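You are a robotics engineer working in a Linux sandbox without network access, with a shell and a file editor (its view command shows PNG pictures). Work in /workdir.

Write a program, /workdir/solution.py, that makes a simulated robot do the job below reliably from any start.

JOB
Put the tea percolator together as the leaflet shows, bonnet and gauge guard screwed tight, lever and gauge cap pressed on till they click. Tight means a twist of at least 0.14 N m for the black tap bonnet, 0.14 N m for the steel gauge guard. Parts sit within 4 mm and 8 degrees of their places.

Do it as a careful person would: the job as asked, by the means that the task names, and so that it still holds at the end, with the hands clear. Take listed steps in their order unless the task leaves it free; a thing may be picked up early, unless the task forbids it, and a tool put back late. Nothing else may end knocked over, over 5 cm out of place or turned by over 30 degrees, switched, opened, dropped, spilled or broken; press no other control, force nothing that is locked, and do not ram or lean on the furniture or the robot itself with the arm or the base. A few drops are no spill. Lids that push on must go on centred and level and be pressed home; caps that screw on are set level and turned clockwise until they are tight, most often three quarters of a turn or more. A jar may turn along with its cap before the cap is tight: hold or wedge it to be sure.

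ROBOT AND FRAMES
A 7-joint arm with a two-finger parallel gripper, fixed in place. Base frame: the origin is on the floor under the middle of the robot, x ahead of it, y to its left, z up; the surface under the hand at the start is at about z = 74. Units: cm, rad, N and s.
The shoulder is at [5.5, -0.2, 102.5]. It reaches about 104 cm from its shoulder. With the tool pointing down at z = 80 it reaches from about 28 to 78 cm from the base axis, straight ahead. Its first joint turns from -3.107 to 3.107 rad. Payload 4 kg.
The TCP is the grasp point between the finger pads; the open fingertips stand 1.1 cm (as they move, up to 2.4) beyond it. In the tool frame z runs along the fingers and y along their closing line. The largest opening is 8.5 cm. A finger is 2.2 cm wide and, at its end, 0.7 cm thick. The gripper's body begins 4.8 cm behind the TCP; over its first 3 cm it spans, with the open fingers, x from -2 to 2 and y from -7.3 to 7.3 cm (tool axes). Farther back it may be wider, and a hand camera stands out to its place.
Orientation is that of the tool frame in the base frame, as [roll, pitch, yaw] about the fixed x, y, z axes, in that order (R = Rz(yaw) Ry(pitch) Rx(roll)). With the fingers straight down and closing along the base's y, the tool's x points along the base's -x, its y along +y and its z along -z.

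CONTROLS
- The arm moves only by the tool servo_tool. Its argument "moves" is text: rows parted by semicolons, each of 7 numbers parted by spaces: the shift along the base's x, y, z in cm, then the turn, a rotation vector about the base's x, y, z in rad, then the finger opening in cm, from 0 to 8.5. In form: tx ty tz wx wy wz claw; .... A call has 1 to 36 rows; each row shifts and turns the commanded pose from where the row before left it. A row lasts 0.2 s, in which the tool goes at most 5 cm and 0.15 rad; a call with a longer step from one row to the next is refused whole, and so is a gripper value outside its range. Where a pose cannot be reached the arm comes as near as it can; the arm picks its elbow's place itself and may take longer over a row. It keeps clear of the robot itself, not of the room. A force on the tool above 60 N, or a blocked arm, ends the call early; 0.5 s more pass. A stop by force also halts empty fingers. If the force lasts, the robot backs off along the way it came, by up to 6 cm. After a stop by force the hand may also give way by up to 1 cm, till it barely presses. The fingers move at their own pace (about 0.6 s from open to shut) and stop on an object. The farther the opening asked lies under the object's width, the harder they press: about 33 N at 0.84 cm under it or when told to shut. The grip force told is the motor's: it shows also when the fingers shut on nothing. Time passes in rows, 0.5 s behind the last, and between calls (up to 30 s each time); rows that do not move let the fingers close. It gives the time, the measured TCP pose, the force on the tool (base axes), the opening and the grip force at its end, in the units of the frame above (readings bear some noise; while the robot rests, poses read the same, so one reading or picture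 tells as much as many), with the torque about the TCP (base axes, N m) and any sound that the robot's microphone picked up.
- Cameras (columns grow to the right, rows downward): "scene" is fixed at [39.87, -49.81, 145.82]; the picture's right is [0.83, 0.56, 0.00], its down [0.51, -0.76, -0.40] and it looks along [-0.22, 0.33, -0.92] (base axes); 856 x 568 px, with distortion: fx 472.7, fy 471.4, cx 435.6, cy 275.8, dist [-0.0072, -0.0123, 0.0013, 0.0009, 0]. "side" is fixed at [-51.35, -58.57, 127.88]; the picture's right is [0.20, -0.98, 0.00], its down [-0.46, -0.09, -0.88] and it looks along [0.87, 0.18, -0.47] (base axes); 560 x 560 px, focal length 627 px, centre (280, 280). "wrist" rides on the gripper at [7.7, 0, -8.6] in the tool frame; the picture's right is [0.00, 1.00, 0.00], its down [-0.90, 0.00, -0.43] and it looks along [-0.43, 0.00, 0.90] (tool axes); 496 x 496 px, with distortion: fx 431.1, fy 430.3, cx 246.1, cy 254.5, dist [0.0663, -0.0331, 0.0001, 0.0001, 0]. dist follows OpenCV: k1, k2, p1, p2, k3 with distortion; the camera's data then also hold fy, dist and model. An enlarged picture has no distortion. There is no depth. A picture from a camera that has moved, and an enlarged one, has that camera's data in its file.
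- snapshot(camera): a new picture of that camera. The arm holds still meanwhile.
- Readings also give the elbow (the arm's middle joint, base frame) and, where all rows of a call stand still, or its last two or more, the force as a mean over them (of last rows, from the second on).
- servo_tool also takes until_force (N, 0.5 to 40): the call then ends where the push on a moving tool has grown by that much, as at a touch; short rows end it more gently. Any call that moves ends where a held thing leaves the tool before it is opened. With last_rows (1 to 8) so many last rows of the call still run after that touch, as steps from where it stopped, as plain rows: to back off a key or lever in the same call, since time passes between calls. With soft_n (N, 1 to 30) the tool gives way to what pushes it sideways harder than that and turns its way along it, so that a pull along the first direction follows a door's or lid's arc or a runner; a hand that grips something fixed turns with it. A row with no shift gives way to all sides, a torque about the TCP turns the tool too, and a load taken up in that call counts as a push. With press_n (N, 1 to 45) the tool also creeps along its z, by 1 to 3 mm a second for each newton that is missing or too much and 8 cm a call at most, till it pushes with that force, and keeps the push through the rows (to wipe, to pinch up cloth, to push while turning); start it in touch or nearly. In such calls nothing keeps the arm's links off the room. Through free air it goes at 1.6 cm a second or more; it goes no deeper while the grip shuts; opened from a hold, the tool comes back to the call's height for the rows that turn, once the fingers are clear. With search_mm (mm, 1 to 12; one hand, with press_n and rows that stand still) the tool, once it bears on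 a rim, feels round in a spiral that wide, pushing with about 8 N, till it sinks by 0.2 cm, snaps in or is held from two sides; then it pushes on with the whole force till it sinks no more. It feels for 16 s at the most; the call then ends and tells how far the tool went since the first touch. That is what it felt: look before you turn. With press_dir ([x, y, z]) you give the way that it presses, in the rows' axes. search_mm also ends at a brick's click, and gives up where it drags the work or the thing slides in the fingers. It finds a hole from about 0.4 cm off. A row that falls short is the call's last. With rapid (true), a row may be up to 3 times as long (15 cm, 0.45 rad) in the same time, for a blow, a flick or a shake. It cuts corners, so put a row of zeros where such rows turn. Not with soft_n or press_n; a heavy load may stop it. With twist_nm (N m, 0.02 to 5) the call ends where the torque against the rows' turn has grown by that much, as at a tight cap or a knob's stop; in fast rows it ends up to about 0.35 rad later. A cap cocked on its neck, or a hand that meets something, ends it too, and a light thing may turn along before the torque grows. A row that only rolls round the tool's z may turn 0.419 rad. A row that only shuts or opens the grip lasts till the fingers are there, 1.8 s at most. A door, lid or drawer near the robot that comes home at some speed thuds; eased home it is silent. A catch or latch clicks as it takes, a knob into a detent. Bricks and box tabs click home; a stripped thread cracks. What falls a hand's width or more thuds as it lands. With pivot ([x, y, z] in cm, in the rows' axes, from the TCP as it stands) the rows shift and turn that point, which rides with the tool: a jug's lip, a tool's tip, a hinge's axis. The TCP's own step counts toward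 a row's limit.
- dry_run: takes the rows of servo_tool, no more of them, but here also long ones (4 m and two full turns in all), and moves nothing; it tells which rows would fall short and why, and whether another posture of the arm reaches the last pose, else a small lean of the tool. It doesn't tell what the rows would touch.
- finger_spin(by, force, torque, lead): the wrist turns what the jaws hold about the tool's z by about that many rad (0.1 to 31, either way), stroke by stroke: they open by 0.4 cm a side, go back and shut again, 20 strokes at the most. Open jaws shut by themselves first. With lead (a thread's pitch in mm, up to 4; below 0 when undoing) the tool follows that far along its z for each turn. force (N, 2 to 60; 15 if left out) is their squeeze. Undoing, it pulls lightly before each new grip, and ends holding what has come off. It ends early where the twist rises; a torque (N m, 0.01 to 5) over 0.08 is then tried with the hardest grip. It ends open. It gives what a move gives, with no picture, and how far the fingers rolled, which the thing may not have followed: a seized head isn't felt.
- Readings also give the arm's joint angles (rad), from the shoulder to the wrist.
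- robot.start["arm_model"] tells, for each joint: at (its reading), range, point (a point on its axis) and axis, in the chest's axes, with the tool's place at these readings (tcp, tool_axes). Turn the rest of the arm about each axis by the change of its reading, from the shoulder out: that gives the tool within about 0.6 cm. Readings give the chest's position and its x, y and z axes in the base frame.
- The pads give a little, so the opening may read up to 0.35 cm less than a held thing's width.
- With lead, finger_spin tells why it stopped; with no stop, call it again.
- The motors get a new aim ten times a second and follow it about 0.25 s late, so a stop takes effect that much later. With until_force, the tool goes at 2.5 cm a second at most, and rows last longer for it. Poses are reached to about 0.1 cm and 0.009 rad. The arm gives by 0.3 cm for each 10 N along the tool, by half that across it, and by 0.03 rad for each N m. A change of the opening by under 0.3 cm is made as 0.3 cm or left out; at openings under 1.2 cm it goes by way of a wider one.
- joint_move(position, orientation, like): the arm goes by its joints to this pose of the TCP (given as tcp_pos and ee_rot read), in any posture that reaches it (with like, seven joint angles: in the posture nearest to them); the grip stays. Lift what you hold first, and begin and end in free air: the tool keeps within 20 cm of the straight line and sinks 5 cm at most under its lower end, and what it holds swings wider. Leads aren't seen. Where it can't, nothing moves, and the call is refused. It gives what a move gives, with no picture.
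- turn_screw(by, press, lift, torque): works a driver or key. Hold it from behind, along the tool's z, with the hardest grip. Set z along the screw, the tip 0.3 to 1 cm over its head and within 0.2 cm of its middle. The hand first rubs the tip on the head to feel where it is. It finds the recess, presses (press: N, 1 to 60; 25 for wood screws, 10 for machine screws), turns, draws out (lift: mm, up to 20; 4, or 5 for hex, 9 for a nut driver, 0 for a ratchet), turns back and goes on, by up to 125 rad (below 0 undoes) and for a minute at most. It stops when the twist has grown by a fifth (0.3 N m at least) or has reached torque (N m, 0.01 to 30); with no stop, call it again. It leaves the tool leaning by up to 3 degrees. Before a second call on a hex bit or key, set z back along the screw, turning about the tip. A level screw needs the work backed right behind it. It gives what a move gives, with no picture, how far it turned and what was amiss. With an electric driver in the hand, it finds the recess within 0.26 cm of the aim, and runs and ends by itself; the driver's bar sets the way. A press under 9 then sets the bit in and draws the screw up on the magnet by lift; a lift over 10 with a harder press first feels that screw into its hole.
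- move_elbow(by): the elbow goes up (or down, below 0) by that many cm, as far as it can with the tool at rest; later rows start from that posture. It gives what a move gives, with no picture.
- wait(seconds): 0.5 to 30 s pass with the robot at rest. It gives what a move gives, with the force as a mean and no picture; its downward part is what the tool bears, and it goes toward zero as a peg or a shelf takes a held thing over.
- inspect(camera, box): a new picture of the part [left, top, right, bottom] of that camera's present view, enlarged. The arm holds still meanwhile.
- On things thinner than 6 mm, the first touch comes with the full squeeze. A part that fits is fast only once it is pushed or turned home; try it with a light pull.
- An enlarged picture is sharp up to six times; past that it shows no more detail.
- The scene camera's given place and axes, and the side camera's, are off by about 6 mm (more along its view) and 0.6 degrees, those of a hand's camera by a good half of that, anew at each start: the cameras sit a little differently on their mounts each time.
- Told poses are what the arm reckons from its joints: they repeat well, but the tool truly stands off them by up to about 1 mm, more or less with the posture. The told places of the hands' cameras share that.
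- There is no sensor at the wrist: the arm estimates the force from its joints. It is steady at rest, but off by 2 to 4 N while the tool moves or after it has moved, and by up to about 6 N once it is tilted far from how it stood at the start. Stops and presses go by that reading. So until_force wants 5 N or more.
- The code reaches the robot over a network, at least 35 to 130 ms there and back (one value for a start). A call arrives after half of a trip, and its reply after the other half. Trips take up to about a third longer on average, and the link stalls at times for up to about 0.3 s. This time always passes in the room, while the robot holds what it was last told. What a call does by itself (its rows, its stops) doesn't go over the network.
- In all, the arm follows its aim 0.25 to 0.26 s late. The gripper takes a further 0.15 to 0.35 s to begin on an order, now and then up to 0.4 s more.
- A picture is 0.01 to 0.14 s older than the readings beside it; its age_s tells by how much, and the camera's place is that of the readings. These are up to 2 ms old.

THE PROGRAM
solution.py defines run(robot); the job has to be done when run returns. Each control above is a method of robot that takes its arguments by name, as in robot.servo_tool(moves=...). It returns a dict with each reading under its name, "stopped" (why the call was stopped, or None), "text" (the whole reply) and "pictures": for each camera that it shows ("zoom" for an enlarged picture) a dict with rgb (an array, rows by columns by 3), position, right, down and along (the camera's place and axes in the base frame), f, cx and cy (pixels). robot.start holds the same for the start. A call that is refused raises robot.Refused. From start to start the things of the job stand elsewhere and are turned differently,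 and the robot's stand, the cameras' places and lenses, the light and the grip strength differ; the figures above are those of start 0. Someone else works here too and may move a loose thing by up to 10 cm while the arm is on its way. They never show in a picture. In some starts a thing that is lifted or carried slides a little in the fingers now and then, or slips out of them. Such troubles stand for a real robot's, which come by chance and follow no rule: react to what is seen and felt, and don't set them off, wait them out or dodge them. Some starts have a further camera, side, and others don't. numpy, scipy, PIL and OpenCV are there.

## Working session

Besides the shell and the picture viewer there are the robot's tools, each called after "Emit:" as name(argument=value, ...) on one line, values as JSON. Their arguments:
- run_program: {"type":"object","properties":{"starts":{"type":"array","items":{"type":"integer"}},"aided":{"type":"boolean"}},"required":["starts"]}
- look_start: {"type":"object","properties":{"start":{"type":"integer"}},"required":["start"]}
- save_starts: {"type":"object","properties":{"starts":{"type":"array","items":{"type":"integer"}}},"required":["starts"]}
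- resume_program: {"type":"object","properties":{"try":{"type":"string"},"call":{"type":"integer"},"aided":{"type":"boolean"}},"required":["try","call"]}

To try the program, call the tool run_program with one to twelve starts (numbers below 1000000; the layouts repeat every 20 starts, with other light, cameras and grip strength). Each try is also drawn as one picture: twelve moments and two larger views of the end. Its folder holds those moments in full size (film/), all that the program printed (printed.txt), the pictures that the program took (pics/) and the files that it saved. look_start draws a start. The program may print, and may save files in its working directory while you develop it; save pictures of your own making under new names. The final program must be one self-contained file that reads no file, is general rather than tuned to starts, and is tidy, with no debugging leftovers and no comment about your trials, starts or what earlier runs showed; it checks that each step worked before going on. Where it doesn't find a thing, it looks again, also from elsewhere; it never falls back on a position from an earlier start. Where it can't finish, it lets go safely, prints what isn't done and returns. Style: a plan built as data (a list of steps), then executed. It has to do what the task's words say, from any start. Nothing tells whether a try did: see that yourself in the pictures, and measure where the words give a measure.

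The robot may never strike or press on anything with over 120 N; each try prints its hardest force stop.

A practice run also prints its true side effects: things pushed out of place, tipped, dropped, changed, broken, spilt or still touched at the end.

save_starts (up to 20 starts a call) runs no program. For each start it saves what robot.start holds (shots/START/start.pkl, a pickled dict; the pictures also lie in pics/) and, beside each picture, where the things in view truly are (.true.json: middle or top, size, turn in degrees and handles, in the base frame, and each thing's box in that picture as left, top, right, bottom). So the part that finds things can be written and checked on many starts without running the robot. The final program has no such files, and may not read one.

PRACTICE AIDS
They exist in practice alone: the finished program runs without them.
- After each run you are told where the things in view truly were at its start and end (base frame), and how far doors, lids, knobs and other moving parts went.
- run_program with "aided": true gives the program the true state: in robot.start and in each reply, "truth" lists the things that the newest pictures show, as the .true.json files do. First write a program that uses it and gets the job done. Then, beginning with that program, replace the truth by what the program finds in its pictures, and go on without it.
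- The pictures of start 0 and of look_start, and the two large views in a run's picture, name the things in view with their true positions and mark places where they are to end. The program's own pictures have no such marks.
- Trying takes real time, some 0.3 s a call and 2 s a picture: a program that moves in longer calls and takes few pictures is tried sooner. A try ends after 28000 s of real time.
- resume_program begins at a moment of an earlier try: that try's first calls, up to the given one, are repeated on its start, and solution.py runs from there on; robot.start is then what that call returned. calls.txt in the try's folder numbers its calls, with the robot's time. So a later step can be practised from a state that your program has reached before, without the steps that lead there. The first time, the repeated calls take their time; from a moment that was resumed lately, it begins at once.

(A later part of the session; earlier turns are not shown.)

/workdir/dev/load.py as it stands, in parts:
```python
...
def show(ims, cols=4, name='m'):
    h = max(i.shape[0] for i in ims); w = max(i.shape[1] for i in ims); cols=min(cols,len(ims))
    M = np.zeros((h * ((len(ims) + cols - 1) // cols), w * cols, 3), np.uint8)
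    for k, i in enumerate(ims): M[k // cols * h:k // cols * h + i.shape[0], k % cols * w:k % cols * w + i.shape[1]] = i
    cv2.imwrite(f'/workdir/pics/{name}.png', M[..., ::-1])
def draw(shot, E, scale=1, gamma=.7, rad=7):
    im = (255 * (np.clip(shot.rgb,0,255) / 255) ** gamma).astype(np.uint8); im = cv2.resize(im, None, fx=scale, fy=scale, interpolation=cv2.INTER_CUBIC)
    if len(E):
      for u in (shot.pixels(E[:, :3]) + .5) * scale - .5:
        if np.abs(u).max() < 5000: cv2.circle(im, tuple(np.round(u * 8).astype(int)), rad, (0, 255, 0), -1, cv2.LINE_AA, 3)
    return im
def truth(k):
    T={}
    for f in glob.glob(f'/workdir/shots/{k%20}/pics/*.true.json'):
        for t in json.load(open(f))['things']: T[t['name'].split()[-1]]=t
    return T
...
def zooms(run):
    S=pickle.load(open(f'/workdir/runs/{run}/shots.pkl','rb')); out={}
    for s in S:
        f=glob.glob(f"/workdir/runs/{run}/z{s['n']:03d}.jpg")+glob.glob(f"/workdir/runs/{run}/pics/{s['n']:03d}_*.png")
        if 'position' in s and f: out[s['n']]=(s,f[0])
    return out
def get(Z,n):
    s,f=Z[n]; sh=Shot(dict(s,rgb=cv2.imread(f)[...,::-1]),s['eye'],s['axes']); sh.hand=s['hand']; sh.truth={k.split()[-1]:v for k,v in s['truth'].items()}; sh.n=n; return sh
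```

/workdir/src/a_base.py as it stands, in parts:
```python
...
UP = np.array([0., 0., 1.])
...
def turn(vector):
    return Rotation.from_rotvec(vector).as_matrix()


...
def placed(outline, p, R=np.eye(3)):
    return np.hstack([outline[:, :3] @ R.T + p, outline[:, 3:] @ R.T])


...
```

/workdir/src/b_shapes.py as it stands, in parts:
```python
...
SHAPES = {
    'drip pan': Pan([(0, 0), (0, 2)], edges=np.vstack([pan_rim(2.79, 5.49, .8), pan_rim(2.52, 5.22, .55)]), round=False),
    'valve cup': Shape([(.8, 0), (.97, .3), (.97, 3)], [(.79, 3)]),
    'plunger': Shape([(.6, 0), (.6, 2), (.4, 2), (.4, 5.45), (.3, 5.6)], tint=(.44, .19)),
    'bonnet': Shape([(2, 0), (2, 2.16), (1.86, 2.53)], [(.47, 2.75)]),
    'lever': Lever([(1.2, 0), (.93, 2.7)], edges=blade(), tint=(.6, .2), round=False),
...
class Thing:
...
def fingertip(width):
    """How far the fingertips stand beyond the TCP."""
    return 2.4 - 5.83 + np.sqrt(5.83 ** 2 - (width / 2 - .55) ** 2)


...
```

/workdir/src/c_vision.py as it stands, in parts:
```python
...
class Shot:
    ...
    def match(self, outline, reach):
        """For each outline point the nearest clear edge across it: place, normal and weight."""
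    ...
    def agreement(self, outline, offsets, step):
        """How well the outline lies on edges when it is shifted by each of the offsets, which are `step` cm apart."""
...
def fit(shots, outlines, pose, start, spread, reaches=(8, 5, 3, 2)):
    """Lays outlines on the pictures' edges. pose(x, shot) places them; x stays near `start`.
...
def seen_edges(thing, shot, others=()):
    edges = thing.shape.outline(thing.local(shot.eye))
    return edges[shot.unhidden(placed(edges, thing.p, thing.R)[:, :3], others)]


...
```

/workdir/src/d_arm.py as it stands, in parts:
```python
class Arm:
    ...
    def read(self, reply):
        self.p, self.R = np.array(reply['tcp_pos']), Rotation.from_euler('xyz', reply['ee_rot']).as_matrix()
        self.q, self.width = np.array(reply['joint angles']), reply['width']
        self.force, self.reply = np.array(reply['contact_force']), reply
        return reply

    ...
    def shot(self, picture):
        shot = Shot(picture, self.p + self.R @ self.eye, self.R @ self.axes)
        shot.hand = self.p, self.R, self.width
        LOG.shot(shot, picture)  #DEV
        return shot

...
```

```bash
cd /workdir/runs; for s in 30 33 38; do echo "== $s"; grep -E "^(in hand)" 026_start$s/log.txt | cut -c1-150 | sed 's/  */ /g' | awk 'NR%1==0' | grep -E "stem|cover|pan"; done; echo; grep -h "^moved?" 026_start3[0-3]/log.txt | head -56 | paste - - - -
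```

```text
== 30
in hand drip pan [-0.033 -0.011 0.023 0.029] 0.82 true offset [0.026 0.011 0.025] 0 w 5.6 35.0
in hand drip pan [-0.019 0. 0.018 0.023] 0.868 true offset [ 0.057 -0.137 0.1 ] 0 w 5.6 34.9
in hand stem [ 0.002 0.061 -0.069 -0.003] 0.735 true offset [-0.039 0.044 -0.001] 0 w 0.97 35.8
in hand stem [0.07 0.019 0.057 0.004] 0.549 true offset [-0.046 0.063 0.409] 1 w 0.97 35.5
in hand stem [ 0.018 -0.026 -0.066 -0.004] 0.727 true offset [ 0.024 -0.001 -0.002] 0 w 0.97 35.8
in hand stem [ 0.018 -0.02 -0.076 -0.005] 0.806 true offset [-0.028 -0.013 -0.001] 0 w 0.97 35.6
in hand cover [-0.052 0.012 -0.054 -0.021] 0.702 true offset [ 0.009 -0.048 0.007] 0 w 2.16 29.9
in hand cover [-0.037 0.018 -0.033 -0.02 ] 0.681 true offset [-0.016 -0.064 0.077] 0 w 2.16 29.1
== 33
in hand drip pan [-0.058 0.014 0.091 0. ] 0.506 true offset [-0.117 0.09 -0.003] 0 w 5.65 34.3
in hand drip pan [-0.246 -0.006 0.265 -0.01 ] 0.596 true offset [-0.123 0.118 0.311] 4 w 5.61 34.1
in hand stem [ 0.017 -0.008 -0.059 0. ] 0.618 true offset [-0.018 -0.099 0.006] 0 w 0.97 34.6
in hand stem [ 0.207 -0.037 0.663 0.056] 0.424 true offset [0.004 0.029 1.047] 1 w 0.97 34.3
in hand stem [ 0.073 -0.036 -0.07 0.001] 0.663 true offset [-0.017 -0.091 0.002] 0 w 0.97 35.0
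in hand stem [ 0.177 -0.043 -0.094 0.009] 0.492 true offset [ 0.002 -0.069 0.312] 0 w 0.97 34.6
in hand cover [-0.052 -0.023 -0.007 -0.02 ] 0.639 true offset [ 0.022 -0.098 0.012] 0 w 2.16 34.9
in hand cover [-0.108 -0.035 0.04 -0.059] 0.606 true offset [-0.019 -0.034 0.112] 1 w 2.16 34.5
== 38
in hand drip pan [-0.072 -0.031 0.078 0.017] 0.775 true offset [0.051 0.02 0.001] 0 w 5.6 30.1
in hand drip pan [-0.069 -0.043 0.089 0.014] 0.807 true offset [ 0.115 -0.005 -0.023] 0 w 5.6 30.0
in hand stem [ 0.02 -0.012 -0.066 -0.004] 0.655 true offset [ 0.033 -0.002 -0.001] 0 w 1.01 33.8
in hand stem [ 0.022 -0.012 -0.069 -0.004] 0.735 true offset [0.007 0.032 0.049] 0 w 1.01 33.8
in hand cover [-0.077 -0.018 0.016 -0.024] 0.625 true offset [0.015 0.04 0.005] 0 w 2.13 29.6
in hand cover [ 0.108 0.013 -0.082 -0.017] 0.409 true offset [ 0.009 -0.022 0.725] 3 w 2.13 30.1
in hand cover [-0.109 -0.005 -0.021 -0.026] 0.613 true offset [-0.007 -0.008 0.008] 0 w 2.13 26.8
in hand cover [-0.152 -0.013 -0.089 -0.056] 0.598 true offset [-0.011 0.028 -0.012] 0 w 2.13 26.5

moved? 9 0.88 [0.56, 0.62, 0.16]	moved? 147 0.73 [0.34, 0.25, 0.26]	moved? 148 0.698 [0.29, 0.33, 0.24]	moved? 128 0.729 [0.29, 0.32, 0.27]
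moved? 106 0.741 [0.35, 0.34, 0.34]	moved? 63 0.316 [0.17, 0.31, 0.22]	moved? 102 0.71 [0.29, 0.3, 0.27]	moved? 109 0.807 [0.29, 0.28, 0.31]
moved? 96 0.815 [0.27, 0.3, 0.26]	moved? 103 0.761 [0.24, 0.28, 0.28]	moved? 101 0.748 [0.27, 0.22, 0.25]	moved? 146 0.562 [0.27, 0.3, 0.3]
moved? 68 0.37 [0.3, 0.23, 0.25]	moved? 50 0.222 [0.16, 0.29, 0.23]	moved? 9 0.892 [0.59, 0.7, 0.19]	moved? 146 0.82 [0.33, 0.34, 0.29]
moved? 146 0.76 [0.33, 0.29, 0.35]	moved? 130 0.799 [0.39, 0.34, 0.42]	moved? 105 0.829 [0.39, 0.36, 0.33]	moved? 68 0.413 [0.29, 0.29, 0.28]
moved? 102 0.78 [0.37, 0.29, 0.27]	moved? 100 0.848 [0.34, 0.28, 0.29]	moved? 99 0.781 [0.27, 0.3, 0.31]	moved? 97 0.67 [0.34, 0.32, 0.3]
moved? 125 0.61 [0.33, 0.35, 0.33]	moved? 56 0.718 [0.29, 0.3, 0.29]	moved? 38 0.379 [0.26, 0.32, 0.31]	moved? 9 0.9 [0.64, 0.21, 0.28]
moved? 147 0.689 [0.35, 0.31, 0.22]	moved? 147 0.753 [0.36, 0.31, 0.3]	moved? 138 0.783 [0.32, 0.35, 0.28]	moved? 107 0.828 [0.35, 0.34, 0.38]
moved? 76 0.403 [0.23, 0.32, 0.16]	moved? 105 0.787 [0.31, 0.28, 0.25]	moved? 98 0.852 [0.25, 0.33, 0.3]	moved? 91 0.794 [0.34, 0.32, 0.24]
moved? 107 0.789 [0.32, 0.31, 0.26]	moved? 125 0.64 [0.27, 0.29, 0.36]	moved? 53 0.623 [0.26, 0.24, 0.31]	moved? 44 0.323 [0.26, 0.25, 0.3]
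moved? 8 0.878 [0.3, 0.12, 0.13]	moved? 136 0.632 [0.22, 0.22, 0.32]	moved? 134 0.71 [0.26, 0.2, 0.29]	moved? 128 0.694 [0.29, 0.24, 0.31]
moved? 107 0.855 [0.38, 0.22, 0.21]	moved? 112 0.674 [0.14, 0.2, 0.17]	moved? 104 0.756 [0.22, 0.23, 0.23]	moved? 122 0.796 [0.24, 0.22, 0.25]
moved? 105 0.77 [0.24, 0.16, 0.25]	moved? 105 0.625 [0.24, 0.16, 0.17]	moved? 112 0.601 [0.25, 0.2, 0.18]	moved? 110 0.621 [0.22, 0.16, 0.17]
moved? 50 0.31 [0.16, 0.22, 0.19]	moved? 37 0.249 [0.16, 0.19, 0.17]		
```

```bash
cd /workdir/runs; awk '/^STEP stem 0/,/^TROUBLE/' 026_start33/log.txt | grep -vE "^(arrived|neighbour)" | cut -c1-230 | sed 's/  */ /g' | sed -n 8,60p
```

```text
bias stem [-0.015 -0.104 0. ] [-0.015 -0.104 0. ] mean [ 40.988 -41.66 82.906] [ 40.988 -41.66 82.906] true [ 41.016 -41.517]
choose stem 1.196 0.791 [ 0. 0. 13.2] -90.0 -60.0 0.0
 #404 servo 17 [ 2.14 -54.28 102.01] err [-0.02 0.06 -0.39] [ 0.003 -0.003 -0.008] F [0.4, 0.6, -0.8] M [-0.14, 0.04, 0.04] w 2.6 0.1 q7 0.17 t 687.6
 #405 servo 1 [ 2.19 -54.28 102.06] err [ 0.03 0.06 -0.34] [ 0.002 -0. -0.005] F [0.0, -0.4, -0.1] M [-0.04, -0.02, -0.02] w 2.6 0.0 q7 0.17 t 688.4
 #407 servo 1 [ 2.19 -54.28 102.05] err [ 0.03 0.06 -0.35] [ 0.002 -0. -0.005] F [0.0, -0.4, -0.1] M [-0.04, 0.0, -0.02] w 2.6 0.0 q7 0.17 t 689.5 | None ['mean force: [-0.02, -0.41, -0.14]']
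 #408 servo 3 [ 2.2 -54.29 93.86] err [ 0.04 0.05 -0.34] [ 0.003 -0.002 -0.005] F [-0.1, 1.1, -1.2] M [-0.38, 0.05, 0.0] w 2.6 0.0 q7 0.17 t 690.7
examine stem [ 1.982 -54.317 74.406] [-0.182 0.023 0.006] -0.0 0.638 1.0 err [-0.02 -0.02 0.01] tilt 0
 #410 servo 8 {'until_force': 10} [ 1.98 -54.29 87.3 ] err [-0. 0.03 -0.31] [ 0.002 -0.002 -0.005] F [-0.1, 0.8, -0.7] M [-0.21, 0.0, 0.07] w 2.6 0.0 q7 0.19 t 694.5
examine stem [ 1.944 -54.337 74.463] [-0.038 -0.02 0.056] -0.0 0.653 1.0 err [-0.06 -0.04 0.06] tilt 0
 #412 servo 5 [ 1.98 -54.3 87.32] err [-0. 0.02 -0.29] [ 0.002 -0.002 -0.005] F [-0.1, 0.5, -0.3] M [-0.19, 0.03, 0.06] w 0.97 34.6 q7 0.19 t 696.7 | None ['mean force: [0.01, 0.63, -0.36]']
in hand stem [ 0.017 -0.008 -0.059 0. ] 0.618 true offset [-0.018 -0.099 0.006] 0 w 0.97 34.6
 #414 servo 2 [ 1.94 -54.34 90.31] err [-0.04 -0.02 -0.3 ] [ 0.002 -0. -0.005] F [0.1, -0.4, -1.7] M [-0.05, 0.01, 0.01] w 0.97 35.4 q7 0.19 t 697.9
 #415 servo 6 [ 1.88 -54.28 112.6 ] err [-0.06 0.06 -0.31] [ 0.003 -0. -0.005] F [-1.1, 2.4, -2.9] M [-0.44, -0.15, 0.12] w 0.97 35.2 q7 0.15 t 699.7
 #416 servo 10 [ 40.9 -41.7 112.56] err [-0.06 -0.04 -0.35] [ 0.001 -0.005 -0.005] F [-0.5, 1.7, -1.3] M [-0.2, 0.05, 0.01] w 0.97 34.7 q7 -0.14 t 702.4
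 #417 servo 4 [ 40.93 -41.6 98.96] err [-0.03 0.06 -0.25] [ 0.003 -0.009 -0.006] F [0.5, 0.8, -1.1] M [-0.19, 0.04, 0.08] w 0.97 34.3 q7 -0.14 t 703.8
in hand stem [ 0.207 -0.037 0.663 0.056] 0.424 true offset [0.004 0.029 1.047] 1 w 0.97 34.3
SLID stem {'name': 'steel riser stem', 'centre': [41.0, -41.6, 91.4], 'size': [4.8, 4.8, 12.8], 'yaw': -105.0, 'tilt': 1, 'foot_top_z': [85.0, 97.9], 'n': 418}
moved? 105 0.625 [0.24, 0.16, 0.17]
 #420 servo 5 {'until_force': 8} [ 40.9 -41.7 95.93] err [-0.06 -0.04 -0.28] [ 0.003 -0.009 -0.006] F [-0.5, -0.2, 0.4] M [-0.1, -0.11, 0.01] w 0.97 34.4 q7 -0.13 t 706.3
 #421 servo 2 [ 40.96 -41.61 96.22] err [-0.06 0. -0.28] [ 0.003 -0.006 -0.006] F [1.0, -0.4, -1.7] M [0.01, 0.23, -0.02] w 0.97 34.5 q7 -0.14 t 707.3
 #422 servo 7 {'until_force': 6} [ 41.03 -41.64 95.92] err [ 0.01 -0.03 1.22] [ 0.004 -0.008 -0.006] F [-0.1, 0.1, 0.0] M [0.07, 0.09, -0.08] w 0.97 35.0 q7 -0.14 t 708.7 | stopped in row 4: the force on the tool changed by as
touch stem [0.17 0.072 9.007] 8.0
 #423 servo 9 {'press_n': 11, 'press_dir': [0, 0, -1]} [ 41.03 -41.67 95.91] err [ 0. -0.03 -0.01] [-0.006 -0.003 0.002] F [-0.8, 1.7, 10.2] M [-0.09, -0.04, 0.0] w 0.97 34.6 q7 -0.13 t 711.1 | None ['mean force: [-0.8, 1.66
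 #424 servo 1 [ 41.05 -41.64 95.9 ] err [ 0.02 0.03 -0.01] [-0.001 0.002 -0.002] F [-0.9, 0.0, 6.5] M [-0.02, 0.01, -0.03] w 0.97 34.9 q7 -0.14 t 711.9
NUDGED stem [ 0.212 -0.019 8.987] 8.0
 #425 servo 1 [ 41. -41.68 95.91] err [-0.03 -0.01 -0.31] [0.002 0. 0. ] F [0.2, -0.6, 2.8] M [0.07, -0.07, 0.04] w 0.97 34.5 q7 -0.13 t 712.7
 #426 servo 2 [ 41.05 -41.79 95.96] err [-0.04 0.03 -0.57] [ 0.006 0.009 -0.004] F [-0.1, 0.3, -0.5] M [-0.01, 0.09, -0.1] w 0.97 34.7 q7 -0.14 t 713.7
 #427 servo 2 [ 41.03 -41.79 96.19] err [-0.07 0.06 -0.51] [ 0.006 0.007 -0.004] F [-0.6, 1.5, 0.2] M [-0.29, -0.05, -0.1] w 0.97 35.0 q7 -0.14 t 714.7
 #428 servo 7 {'until_force': 6} [ 41. -41.78 95.94] err [-0.1 0.07 1.04] [ 0.005 0.009 -0.004] F [-0.9, 1.3, 0.0] M [-0.23, 0.09, 0.01] w 0.97 34.7 q7 -0.14 t 716.2 | stopped in row 4: the force on the tool changed by as
touch stem [-0.077 -0.056 9.027] 8.0
 #429 servo 9 {'press_n': 11, 'press_dir': [0, 0, -1]} [ 41.04 -41.84 95.95] err [ 0.04 -0.06 0.01] [-0.002 -0.004 -0. ] F [-2.1, 2.4, 10.6] M [-0.11, 0.14, -0.01] w 0.97 34.9 q7 -0.14 t 718.6 | None ['mean force: [-2.1, 2.6
 #430 servo 1 [ 41.03 -41.8 95.94] err [-0.01 0.04 -0.01] [-0.004 -0.002 -0.002] F [-1.9, 0.8, 7.2] M [-0.07, 0.12, 0.04] w 0.97 34.9 q7 -0.14 t 719.4
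NUDGED stem [ 0.033 -0.165 9.026] 8.0
 #431 servo 1 [ 41.04 -41.83 95.95] err [ 0. 0.01 -0.27] [-0.003 -0.002 0. ] F [-1.2, 0.1, 3.2] M [-0.07, 0.05, 0.07] w 0.97 34.6 q7 -0.14 t 720.2
 #432 servo 2 [ 40.87 -41.43 96.01] err [ 0.01 0.06 -0.48] [-0.002 0.003 0.005] F [-1.2, -1.1, -1.7] M [-0.11, -0.34, 0.05] w 0.97 34.7 q7 -0.13 t 721.2
 #433 servo 2 [ 40.87 -41.44 96.14] err [ 0.01 0.09 -0.49] [0. 0.004 0.005] F [-1.2, -0.7, -2.1] M [-0.02, -0.23, 0.0] w 0.97 34.8 q7 -0.13 t 722.2
 #434 servo 7 {'until_force': 6} [ 40.89 -41.5 95.91] err [0.03 0.03 1.08] [-0.002 0.003 0.003] F [-0.5, 0.0, 0.1] M [-0.25, 0.03, 0.06] w 0.97 34.5 q7 -0.13 t 723.6 | stopped in row 4: the force on the tool changed by as mu
touch stem [-0.107 0.135 8.996] 8.0
 #435 servo 9 {'press_n': 11, 'press_dir': [0, 0, -1]} [ 40.89 -41.53 95.9 ] err [ 0. -0.03 -0.01] [-0.004 -0.005 0.002] F [-1.4, 0.7, 10.3] M [-0.09, -0.06, 0.16] w 0.97 35.2 q7 -0.13 t 726.0 | None ['mean force: [-1.45, 0.
 #436 servo 1 [ 40.9 -41.5 95.9] err [0.01 0.03 0. ] [ 0.001 0.003 -0.002] F [-1.6, -0.6, 5.6] M [-0.09, -0.03, 0.12] w 0.97 34.5 q7 -0.13 t 726.8
NUDGED stem [-0.071 0.09 8.986] 8.0
 #437 servo 1 [ 40.91 -41.55 95.9 ] err [ 0.02 -0.02 -0.31] [ 0.005 0.004 -0. ] F [-1.4, 0.0, 3.7] M [-0.09, -0.03, 0.06] w 0.97 34.8 q7 -0.13 t 727.6
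 #438 servo 2 [ 40.77 -41.68 95.93] err [ 0. 0.06 -0.6 ] [ 0.011 0.001 -0.004] F [0.7, 0.0, -1.2] M [0.01, -0.04, 0.04] w 0.97 34.7 q7 -0.13 t 728.6
 #439 servo 2 [ 40.77 -41.78 96.14] err [-0.01 0.01 -0.59] [ 0.007 0.004 -0.004] F [-0.5, 0.0, -0.7] M [-0.13, -0.04, 0.09] w 0.97 34.9 q7 -0.13 t 729.6
 #440 servo 7 {'until_force': 6} [ 40.83 -41.75 95.93] err [0.05 0.04 1. ] [ 0.006 0.001 -0.004] F [0.0, 1.0, -0.1] M [-0.3, -0.01, 0.02] w 0.97 34.7 q7 -0.13 t 731.0 | stopped in row 4: the force on the tool changed by as mu
touch stem [-0.147 -0.014 9.016] 8.0
 #441 servo 9 {'press_n': 11, 'press_dir': [0, 0, -1]} [ 40.84 -41.79 95.91] err [ 0.01 -0.04 -0.02] [-0.003 -0.001 -0. ] F [0.0, 2.8, 10.6] M [-0.19, 0.12, 0.03] w 0.97 34.6 q7 -0.13 t 733.5 | None ['mean force: [-0.04, 2.77
 #442 servo 1 [ 40.83 -41.76 95.91] err [-0.01 0.03 0. ] [-0.002 -0.001 0. ] F [0.3, 1.0, 5.5] M [-0.23, -0.02, 0.11] w 0.97 34.9 q7 -0.13 t 734.2
NUDGED stem [-0.115 -0.081 8.996] 8.0
 #443 servo 1 [ 40.79 -41.79 95.93] err [-0.05 0. -0.28] [ 0.003 -0.001 -0. ] F [0.9, 0.8, 1.8] M [-0.2, -0.08, 0.13] w 0.97 34.6 q7 -0.13 t 735.0
 #444 servo 2 [ 41.09 -41.51 96. ] err [-0.1 0.05 -0.5 ] [0.005 0.009 0.005] F [-1.4, 0.0, -1.2] M [-0.03, -0.26, 0.01] w 0.97 34.6 q7 -0.13 t 736.2
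 #445 servo 2 [ 41.1 -41.55 96.21] err [-0.12 0.04 -0.44] [0.005 0.009 0.005] F [-0.7, 0.0, -1.7] M [-0.02, -0.01, -0.07] w 0.97 34.7 q7 -0.13 t 737.2
 #446 servo 7 {'until_force': 6} [ 41.12 -41.55 95.91] err [-0.1 0.04 1.06] [0.005 0.009 0.005] F [-0.9, 1.0, -0.9] M [-0.18, -0.1, -0.08] w 0.97 35.0 q7 -0.13 t 738.6 | stopped in row 4: the force on the tool changed by as 
```

```bash
cd /workdir/runs; python3 - <<'E'
import re,glob
for f in sorted(glob.glob('026_start*/log.txt')):
    out=[]
    L=[l for l in open(f) if l.startswith('in hand')]
    prev=None
    for l in L:
        m=re.match(r'in hand (.*?) \[(.*?)\] (\S+) true offset \[(.*?)\] (\d+)',l)
        n=m[1]; t=[float(x) for x in m[4].split()]
        if prev and prev[0]==n and prev[2]:
            d=[round(a-b,2) for a,b in zip(t,prev[1])]
            if abs(d[2])>.12 or abs(d[0])>.15 or int(m[5])>2: out.append(f'{n} {d} t{m[5]}')
            prev=(n,t,False)
        else: prev=(n,t,True)
    print(f[:11],'; '.join(out))
E
grep -hE "^(TROUBLE|MOVED|JUMP|REFUSED|EARLY)" 026_start*/log.txt | cut -c1-160; grep -h " elbow " 026_start*/log.txt | cut -c1-260 | head -5; grep -c "^NUDGED" 026_start*/log.txt | paste -s
```

```text
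026_start30 stem [-0.01, 0.02, 0.41] t1
026_start31 
026_start32 
026_start33 drip pan [-0.01, 0.03, 0.31] t4; lever [-0.02, 0.1, 0.13] t0; stem [0.02, 0.13, 1.04] t1; stem [0.02, 0.02, 0.31] t0
026_start34 seal [-0.04, 0.07, 0.14] t1
026_start35 
026_start37 plunger [-0.01, -0.12, 0.13] t0; guard [0.03, -0.08, 0.26] t0
026_start38 cover [-0.01, -0.06, 0.72] t3
TROUBLE it does not go in
MOVED steel riser stem [5.4, -43.8, 80.9] -135.0 4 #456 -> [5.4, -43.4, 80.8] -135.0 0 #457
MOVED steel basket cover [54.1, 23.6, 75.7] -84.0 0 #433 -> [52.9, 25.0, 75.7] -84.0 0 #434
MOVED steel basket cover [52.9, 25.0, 75.7] -84.0 0 #434 -> [52.3, 25.7, 75.7] -85.0 0 #435
TROUBLE it is not where it was
MOVED steel basket cover [52.3, 25.7, 75.7] -85.0 0 #435 -> [49.8, 28.5, 75.7] -85.0 0 #436
TROUBLE it does not go in
JUMP [  1.962 -54.3   112.914] [  1.81 -54.14 112.32] [-1.527  0.602  0.297  0.784 -0.162  1.784  0.168]
MOVED blue gauge cap [37.5, -39.2, 75.9] -90.0 0 #372 -> [45.4, -39.6, 75.9] -82.0 0 #373
TROUBLE it is not between the fingers
MOVED orange gauge seal [27.2, -28.6, 86.1] -136.0 19 #285 -> [27.2, -28.7, 86.1] -135.0 15 #286
MOVED orange gauge seal [27.2, -28.7, 86.1] -135.0 15 #286 -> [27.3, -28.7, 86.0] -135.0 0 #287
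MOVED steel tea basket [46.2, -10.9, 91.5] -131.0 0 #485 -> [46.4, -11.0, 91.6] -131.0 3 #486
MOVED steel tea basket [46.5, -11.0, 91.6] -131.0 3 #487 -> [46.3, -11.0, 91.5] -131.0 0 #488
MOVED steel tea basket [46.2, -11.0, 91.5] -131.0 0 #490 -> [46.5, -11.1, 91.6] -131.0 2 #491
TROUBLE it does not go in
MOVED steel tea basket [46.3, -11.0, 91.6] -131.0 3 #492 -> [46.4, -11.0, 91.5] -131.0 0 #493
   #141 elbow 0  [ 30.4  -53.25 102.44] err [0. 0. 0.] [0. 0. 0.] F [0.7, -0.1, -0.1] M [-0.09, 0.08, -0.07] w 5.64 0.1 q7 -0.23 t 218.6 | None ['out of reach, approached as far as the arm can: row 1']
   #183 elbow 0  [ 30.06 -17.27 102.42] err [0. 0. 0.] [0. 0. 0.] F [1.1, 0.5, 0.4] M [-0.04, 0.1, -0.14] w 5.0 0.1 q7 -2.35 t 297.6 | None ['out of reach, approached as far as the arm can: row 1']
   #188 elbow 0  [ 30.08 -17.29 102.38] err [0. 0. 0.] [0. 0. 0.] F [0.9, 0.5, 0.0] M [-0.04, 0.14, -0.1] w 8.53 0.1 q7 -1.82 t 301.7 | None ['out of reach, approached as far as the arm can: row 1']
   #193 elbow 0  [ 29.99 -17.2  102.39] err [0. 0. 0.] [0. 0. 0.] F [0.2, 0.6, 0.9] M [-0.16, -0.02, -0.11] w 8.53 0.0 q7 1.17 t 311.3 | None ['out of reach, approached as far as the arm can: row 1']
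   #196 elbow 0  [ 26.11 -58.26 102.39] err [0. 0. 0.] [0. 0. 0.] F [0.1, 0.6, -0.5] M [-0.14, -0.03, -0.06] w 2.65 0.1 q7 -1.07 t 317.9 | None ['out of reach, approached as far as the arm can: row 1']
026_start30/log.txt:7	026_start31/log.txt:0	026_start32/log.txt:0	026_start33/log.txt:10	026_start34/log.txt:0	026_start35/log.txt:1	026_start37/log.txt:1	026_start38/log.txt:7
```

```bash
cd /workdir; cat > dev/h1.py <<'E'
exec(open('/workdir/dev/load.py').read())
def pairs(run):
    Z=zooms(run); H=[n for n,(s,f) in Z.items() if 'held' in s]
    for a,b in zip(H,H[1:]):
        if Z[a][0]['held'][0]==Z[b][0]['held'][0] and b-a<14 and np.allclose(Z[a][0]['held'][1],Z[b][0]['held'][1]): yield Z[a][0]['held'],get(Z,a),get(Z,b)
def world(held,shot):
    p,R,w=shot.hand; return Thing(SHAPES[held[0]],p+R@held[1],R@held[2])
if __name__=='__main__':
    ims=[]
    for run,n in (('026_start33',60),('026_start33',418),('026_start38',456),('026_start30',414)):
        for held,a,b in pairs(run):
            if b.n==n:
                for s in (a,b):
                    t=world(held,s); ims.append(draw(s,placed(seen_edges(t,s),t.p,t.R),.8,rad=5))
    show(ims,4)
E
python3 dev/h1.py; grep -B2 -A2 "^   #183 elbow" runs/026_start30/log.txt | cut -c1-200; grep "^arrived" runs/026_start30/log.txt | awk 'NR%6==0' | head -20
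```

```text
STEP lever 0 real 268.186
   #182 servo 3  [ 30.14 -17.28 102.42] err [ 0.05 -0.08  0.02] [-0.001 -0.003  0.   ] F [0.7, 0.1, 0.8] M [0.01, 0.02, -0.1] w 5.0 0.0 q7 -2.35 t 296.7
   #183 elbow 0  [ 30.06 -17.27 102.42] err [0. 0. 0.] [0. 0. 0.] F [1.1, 0.5, 0.4] M [-0.04, 0.1, -0.14] w 5.0 0.1 q7 -2.35 t 297.6 | None ['out of reach, approached as far as the arm can: row 1']
   #184 servo 4  [ 30.11 -17.34 102.33] err [-0.01  0.04 -0.07] [-0.003  0.002  0.004] F [0.7, 1.3, 0.0] M [-0.17, 0.06, -0.01] w 8.48 0.1 q7 -1.8 t 299.0
   #185 servo 1  [ 30.06 -17.34  99.52] err [-0.06  0.04 -0.08] [-0.001  0.003 -0.   ] F [1.0, -0.4, 0.9] M [0.03, 0.15, 0.03] w 8.53 0.0 q7 -1.65 t 299.7
arrived [-1.03   0.152  0.321  1.719 -0.105  0.845  0.11 ] [8.87, -5.9, 143.99]
arrived [-1.208  0.37   0.024  2.204 -0.271  0.663  2.225] [10.9, -14.5, 141.71]
arrived [-0.504  0.077  0.134  2.075 -0.016  0.991 -1.714] [8.6, -2.09, 144.38]
arrived [-0.429  0.031  0.204  2.002 -0.009  1.112  1.414] [7.11, -1.12, 144.49]
arrived [ 1.686 -0.84   2.597  0.73   0.393  1.646 -1.136] [11.29, -30.7, 130.81]
arrived [ 1.574 -1.047  2.595  0.967  0.499  1.244 -0.213] [7.8, -36.31, 123.81]
arrived [ 1.367 -0.572  2.621  1.656  0.332  1.    -0.162] [3.09, -22.4, 138.0]
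arrived [ 1.29  -0.372  2.604  1.993  0.251  0.843 -0.136] [3.47, -14.9, 141.79]
arrived [ 1.758 -0.188  2.33   1.82   0.157  1.196 -0.522] [8.99, -6.99, 143.9]
arrived [ 1.049 -0.555  2.47   1.751  0.391  0.993 -0.298] [-3.41, -19.7, 138.5]
arrived [ 1.096 -0.353  2.573  1.564  0.194  1.281 -0.122] [1.0, -13.39, 142.09]
arrived [ 2.742 -1.037  2.464  0.967  0.592  1.304 -0.426] [39.81, -12.51, 124.3]
arrived [ 1.965 -0.471  2.454  1.457  0.297  1.312 -0.059] [14.69, -16.6, 140.22]
arrived [ 2.08  -0.435  2.548  1.058  0.239  1.719  0.019] [16.0, -14.29, 140.81]Traceback (most recent call last):
  File "/workdir/dev/h1.py", line 15, in <module>
    show(ims,4)
    ~~~~^^^^^^^
  File "<string>", line 6, in show
ValueError: max() iterable argument is empty
```

View /workdir/pics/m.png

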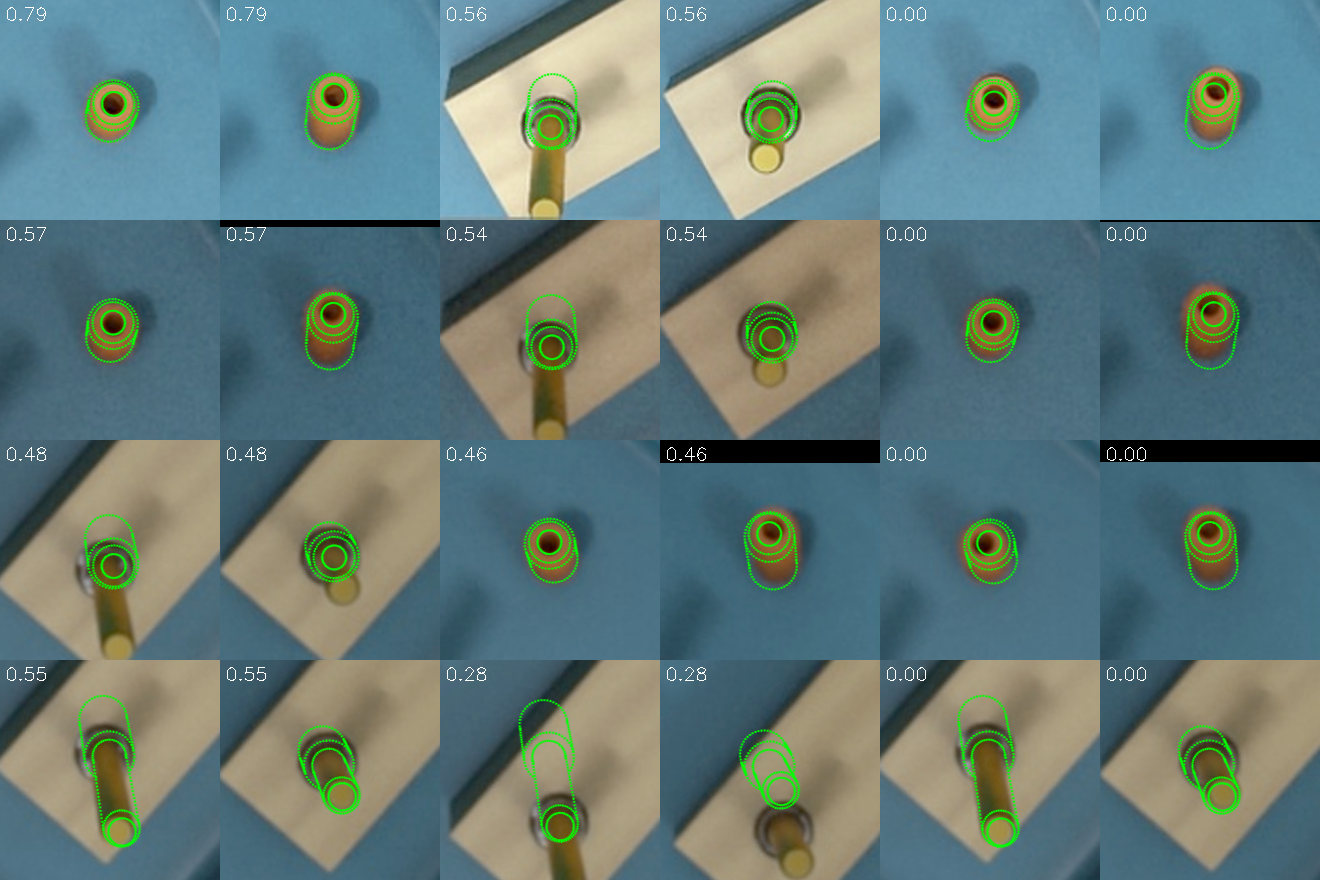

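```bash
cd /workdir; cat > dev/h1.py <<'E'
exec(open('/workdir/dev/load.py').read())
def pairs(run):
    Z=zooms(run); H=[n for n,(s,f) in Z.items() if 'held' in s]
    for a,b in zip(H,H[1:]):
        if Z[a][0]['held'][0]==Z[b][0]['held'][0] and b-a<14:
            A,B=get(Z,a),get(Z,b)
            for s in (A,B):
                h=Z[s.n][0]['held']; s.name=h[0]; s.thing=Thing(SHAPES[h[0]],h[1],h[2])
            yield A,B
E
cat > dev/h2.py <<'E'
exec(open('/workdir/dev/h1.py').read())
ims=[]
for run,n in (('026_start33',60),('026_start33',418),('026_start38',456),('026_start30',414)):
    for a,b in pairs(run):
        if b.n==n:
            for s in (a,b):
                t=s.thing; ims.append(draw(s,placed(seen_edges(t,s),t.p,t.R),.8,rad=5))
show(ims,4)
E
python3 dev/h2.py
```

```text
(no output)
```

View /workdir/pics/m.png

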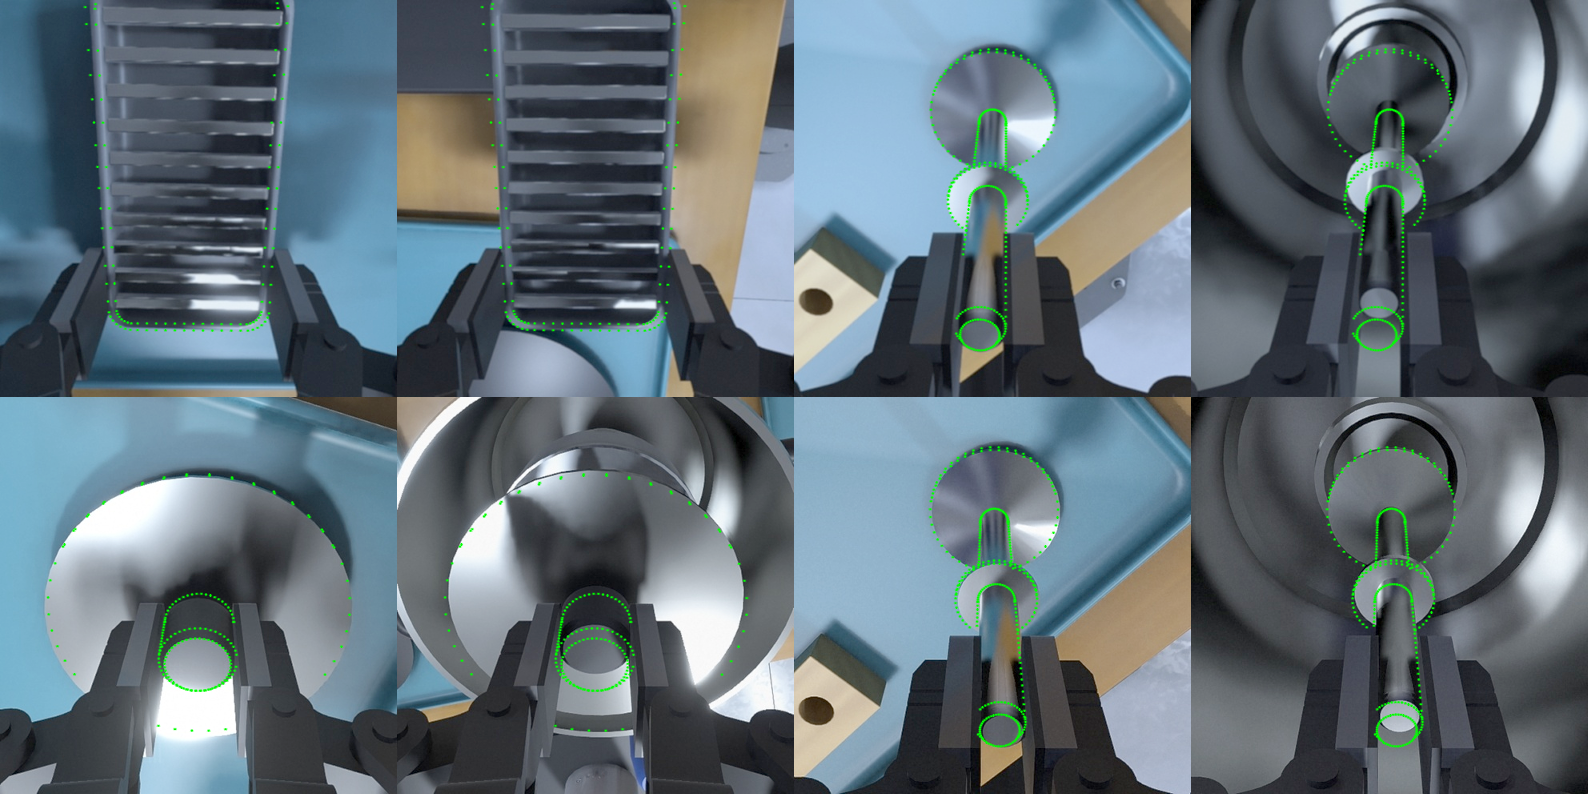

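```bash
cd /workdir; cat > dev/h3.py <<'E'
exec(open('/workdir/dev/h1.py').read())
def find_held(shot, thing):
    p, R, width = shot.hand
    pivot = p + R[:, 2] * (fingertip(width) - .6)
    def pose(x, _=None):
        Q = turn(R[:, 1] * x[3])
        return pivot + Q @ (thing.p - pivot) + R[:, :2] @ x[:2] - x[2] * UP, Q @ thing.R
    slides, tips = np.arange(-.2, 1.6, .03), np.arange(-.15, .16, .025)
    edges = seen_edges(Thing(thing.shape,*pose(np.array([0,0,.3,0]))), shot)
    y = fit([shot], lambda x,_: seen_edges(Thing(thing.shape, *pose(x)), shot), pose, np.zeros(4), (.02,.15,.02,.002),(6,))[0][1]
    scores = np.array([shot.agreement(placed(edges, *pose(np.array([0, y, 0, tip]))), -slides[:, None] * UP, .05) for tip in tips])
    scores -= .3*np.abs(tips)[:,None]
    i, j = np.unravel_index(scores.argmax(), scores.shape)
    x, share = fit([shot], lambda x, _: seen_edges(Thing(thing.shape, *pose(x)), shot), pose, (0, y, slides[j], tips[i]), (.03, .05, .2, .02), (5, 3, 2))
    return x, share, Thing(thing.shape, *pose(x))
if __name__=='__main__':
  rows={}
  for run in sys.argv[1:]:
    for a,b in pairs(run):
        r=[]
        for s in (a,b):
            x,share,f=find_held(s,s.thing); t=s.truth[s.name.split()[-1]]
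            r.append((x,share,(f.p-s.thing.p)@s.hand[1],(t[0]-s.thing.middle)@s.hand[1],t[2]))
        dx=r[1][0]-r[0][0]; dt=r[1][3]-r[0][3]
        rows.setdefault(a.name,[]).append('%+.2f/%+.2f %+.1f/%d'%(dx[2],dt[2],np.degrees(dx[3]),r[1][4])+('(%.2f)'%r[1][1] if r[1][1]<.45 else ''))
  for k,v in rows.items(): print(k[-6:].ljust(6),' | '.join(v))
E
python3 dev/h3.py $(ls runs | grep 026_)
```

```text
ip pan -0.01/+0.07 -0.1/0 | +0.02/+0.02 -0.2/0 | -0.02/+0.06 +0.5/0 | +0.01/+0.31 -4.2/4 | -0.01/-0.05 +0.3/0 | +0.00/-0.07 +0.5/0 | +0.01/+0.01 +0.9/0 | +0.01/-0.02 -0.1/0
ve cup -0.07/-0.01 -0.9/0(0.34) | +0.01/-0.00 -0.2/1 | -0.01/-0.05 -8.7/1 | +0.01/-0.03 +0.0/0(0.40) | -0.02/+0.01 -0.1/2(0.44) | -0.19/+0.01 -8.0/1 | +0.01/+0.04 +0.1/0 | +0.07/-0.05 -3.9/0(0.38)
lunger -0.05/-0.02 -2.0/0 | -0.05/-0.03 -3.3/0 | -0.01/-0.10 -1.2/0 | -0.04/-0.01 -1.5/0(0.44) | +0.01/+0.01 -1.1/0 | -0.04/+0.01 -0.5/1 | +0.13/+0.13 -2.1/0 | -0.06/+0.03 -3.1/0
bonnet -0.02/-0.05 +0.5/0 | -0.02/-0.03 +0.8/0 | -0.05/+0.02 +0.8/0 | -0.06/-0.05 +0.9/0 | -0.00/-0.04 -0.3/0 | +0.02/-0.01 -0.1/0 | +0.01/-0.08 +0.4/1 | +0.01/+0.05 +0.3/0
lever  -0.05/-0.03 -0.8/0 | +0.06/+0.02 +0.0/1 | -0.03/-0.06 +0.4/0 | +0.20/+0.13 +0.3/0 | +0.04/+0.07 -0.2/0 | -0.06/-0.03 -1.0/1 | +0.04/-0.07 -1.2/1 | -0.01/-0.01 -0.5/0
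seal   -0.06/+0.01 +0.0/0(0.32) | -0.00/+0.01 +1.4/1(0.44) | +0.24/+0.01 -0.2/0(0.14) | -0.01/-0.06 -0.6/0 | -0.01/+0.14 +4.2/1(0.37) | +0.00/-0.02 -0.1/2 | +0.02/-0.03 -0.4/1 | +0.01/-0.01 -0.1/0
guard  +0.07/-0.07 -0.6/1 | -0.04/-0.03 +0.1/0 | +0.02/-0.05 -0.0/0 | +0.04/-0.05 +0.2/1 | -0.01/-0.01 -0.0/1 | +0.01/-0.09 -0.2/1 | +0.23/+0.26 +0.3/0 | +0.00/-0.08 -0.1/0
tube   -0.05/-0.04 +3.1/1 | -0.05/+0.04 +1.8/1 | -0.04/+0.03 +2.4/0 | -0.05/-0.05 +1.6/1 | -0.03/+0.00 +2.6/1 | -0.06/-0.01 +2.4/0 | +0.14/+0.08 +1.3/1 | -0.00/+0.04 +2.4/0
cap    -0.01/+0.01 -0.2/1 | -0.02/+0.02 +0.1/1 | +0.00/-0.08 -0.1/0 | -0.00/-0.00 +0.2/1 | -0.01/+0.02 +0.3/2 | +0.01/+0.06 -0.1/1 | -0.00/-0.10 -0.0/0 | -0.01/-0.04 -0.1/0
stem   +0.41/+0.41 -0.4/1 | -0.01/+0.00 -0.1/0 | -0.02/+0.03 -0.2/0 | -0.02/+0.03 -0.1/0 | +0.93/+1.04 -0.0/1 | +0.34/+0.31 -0.2/0 | -0.04/+0.03 -0.2/1 | -0.01/+0.06 -0.1/0 | -0.00/+0.01 -0.1/0 | -0.00/+0.05 -0.0/0
basket +0.00/+0.05 -0.2/0 | -0.00/+0.02 -0.3/0 | +0.00/+0.03 -0.3/0 | -0.01/+0.06 -0.1/0 | +0.01/-0.03 +0.1/0 | +0.01/-0.00 -0.3/0 | +0.00/-0.03 -0.2/0 | -0.00/-0.07 -0.2/0
cover  +0.03/+0.07 +0.6/0 | -0.01/-0.02 -2.1/0 | -0.04/+0.00 -1.8/0 | +0.09/+0.10 -2.7/1 | +0.02/+0.03 -0.9/1 | -0.01/+0.02 +0.0/0 | +0.02/+0.01 -0.1/0 | +0.70/+0.72 +2.1/3 | -0.12/-0.02 -1.6/0
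lid    +0.04/+0.06 -0.4/1 | -0.01/+0.09 -0.1/0 | +0.01/+0.08 -0.1/0 | -0.01/+0.04 -0.2/0 | +0.01/+0.03 -0.1/0 | -0.01/+0.04 -0.1/0 | -0.02/+0.02 -0.1/0 | +0.01/+0.05 -0.0/0
```

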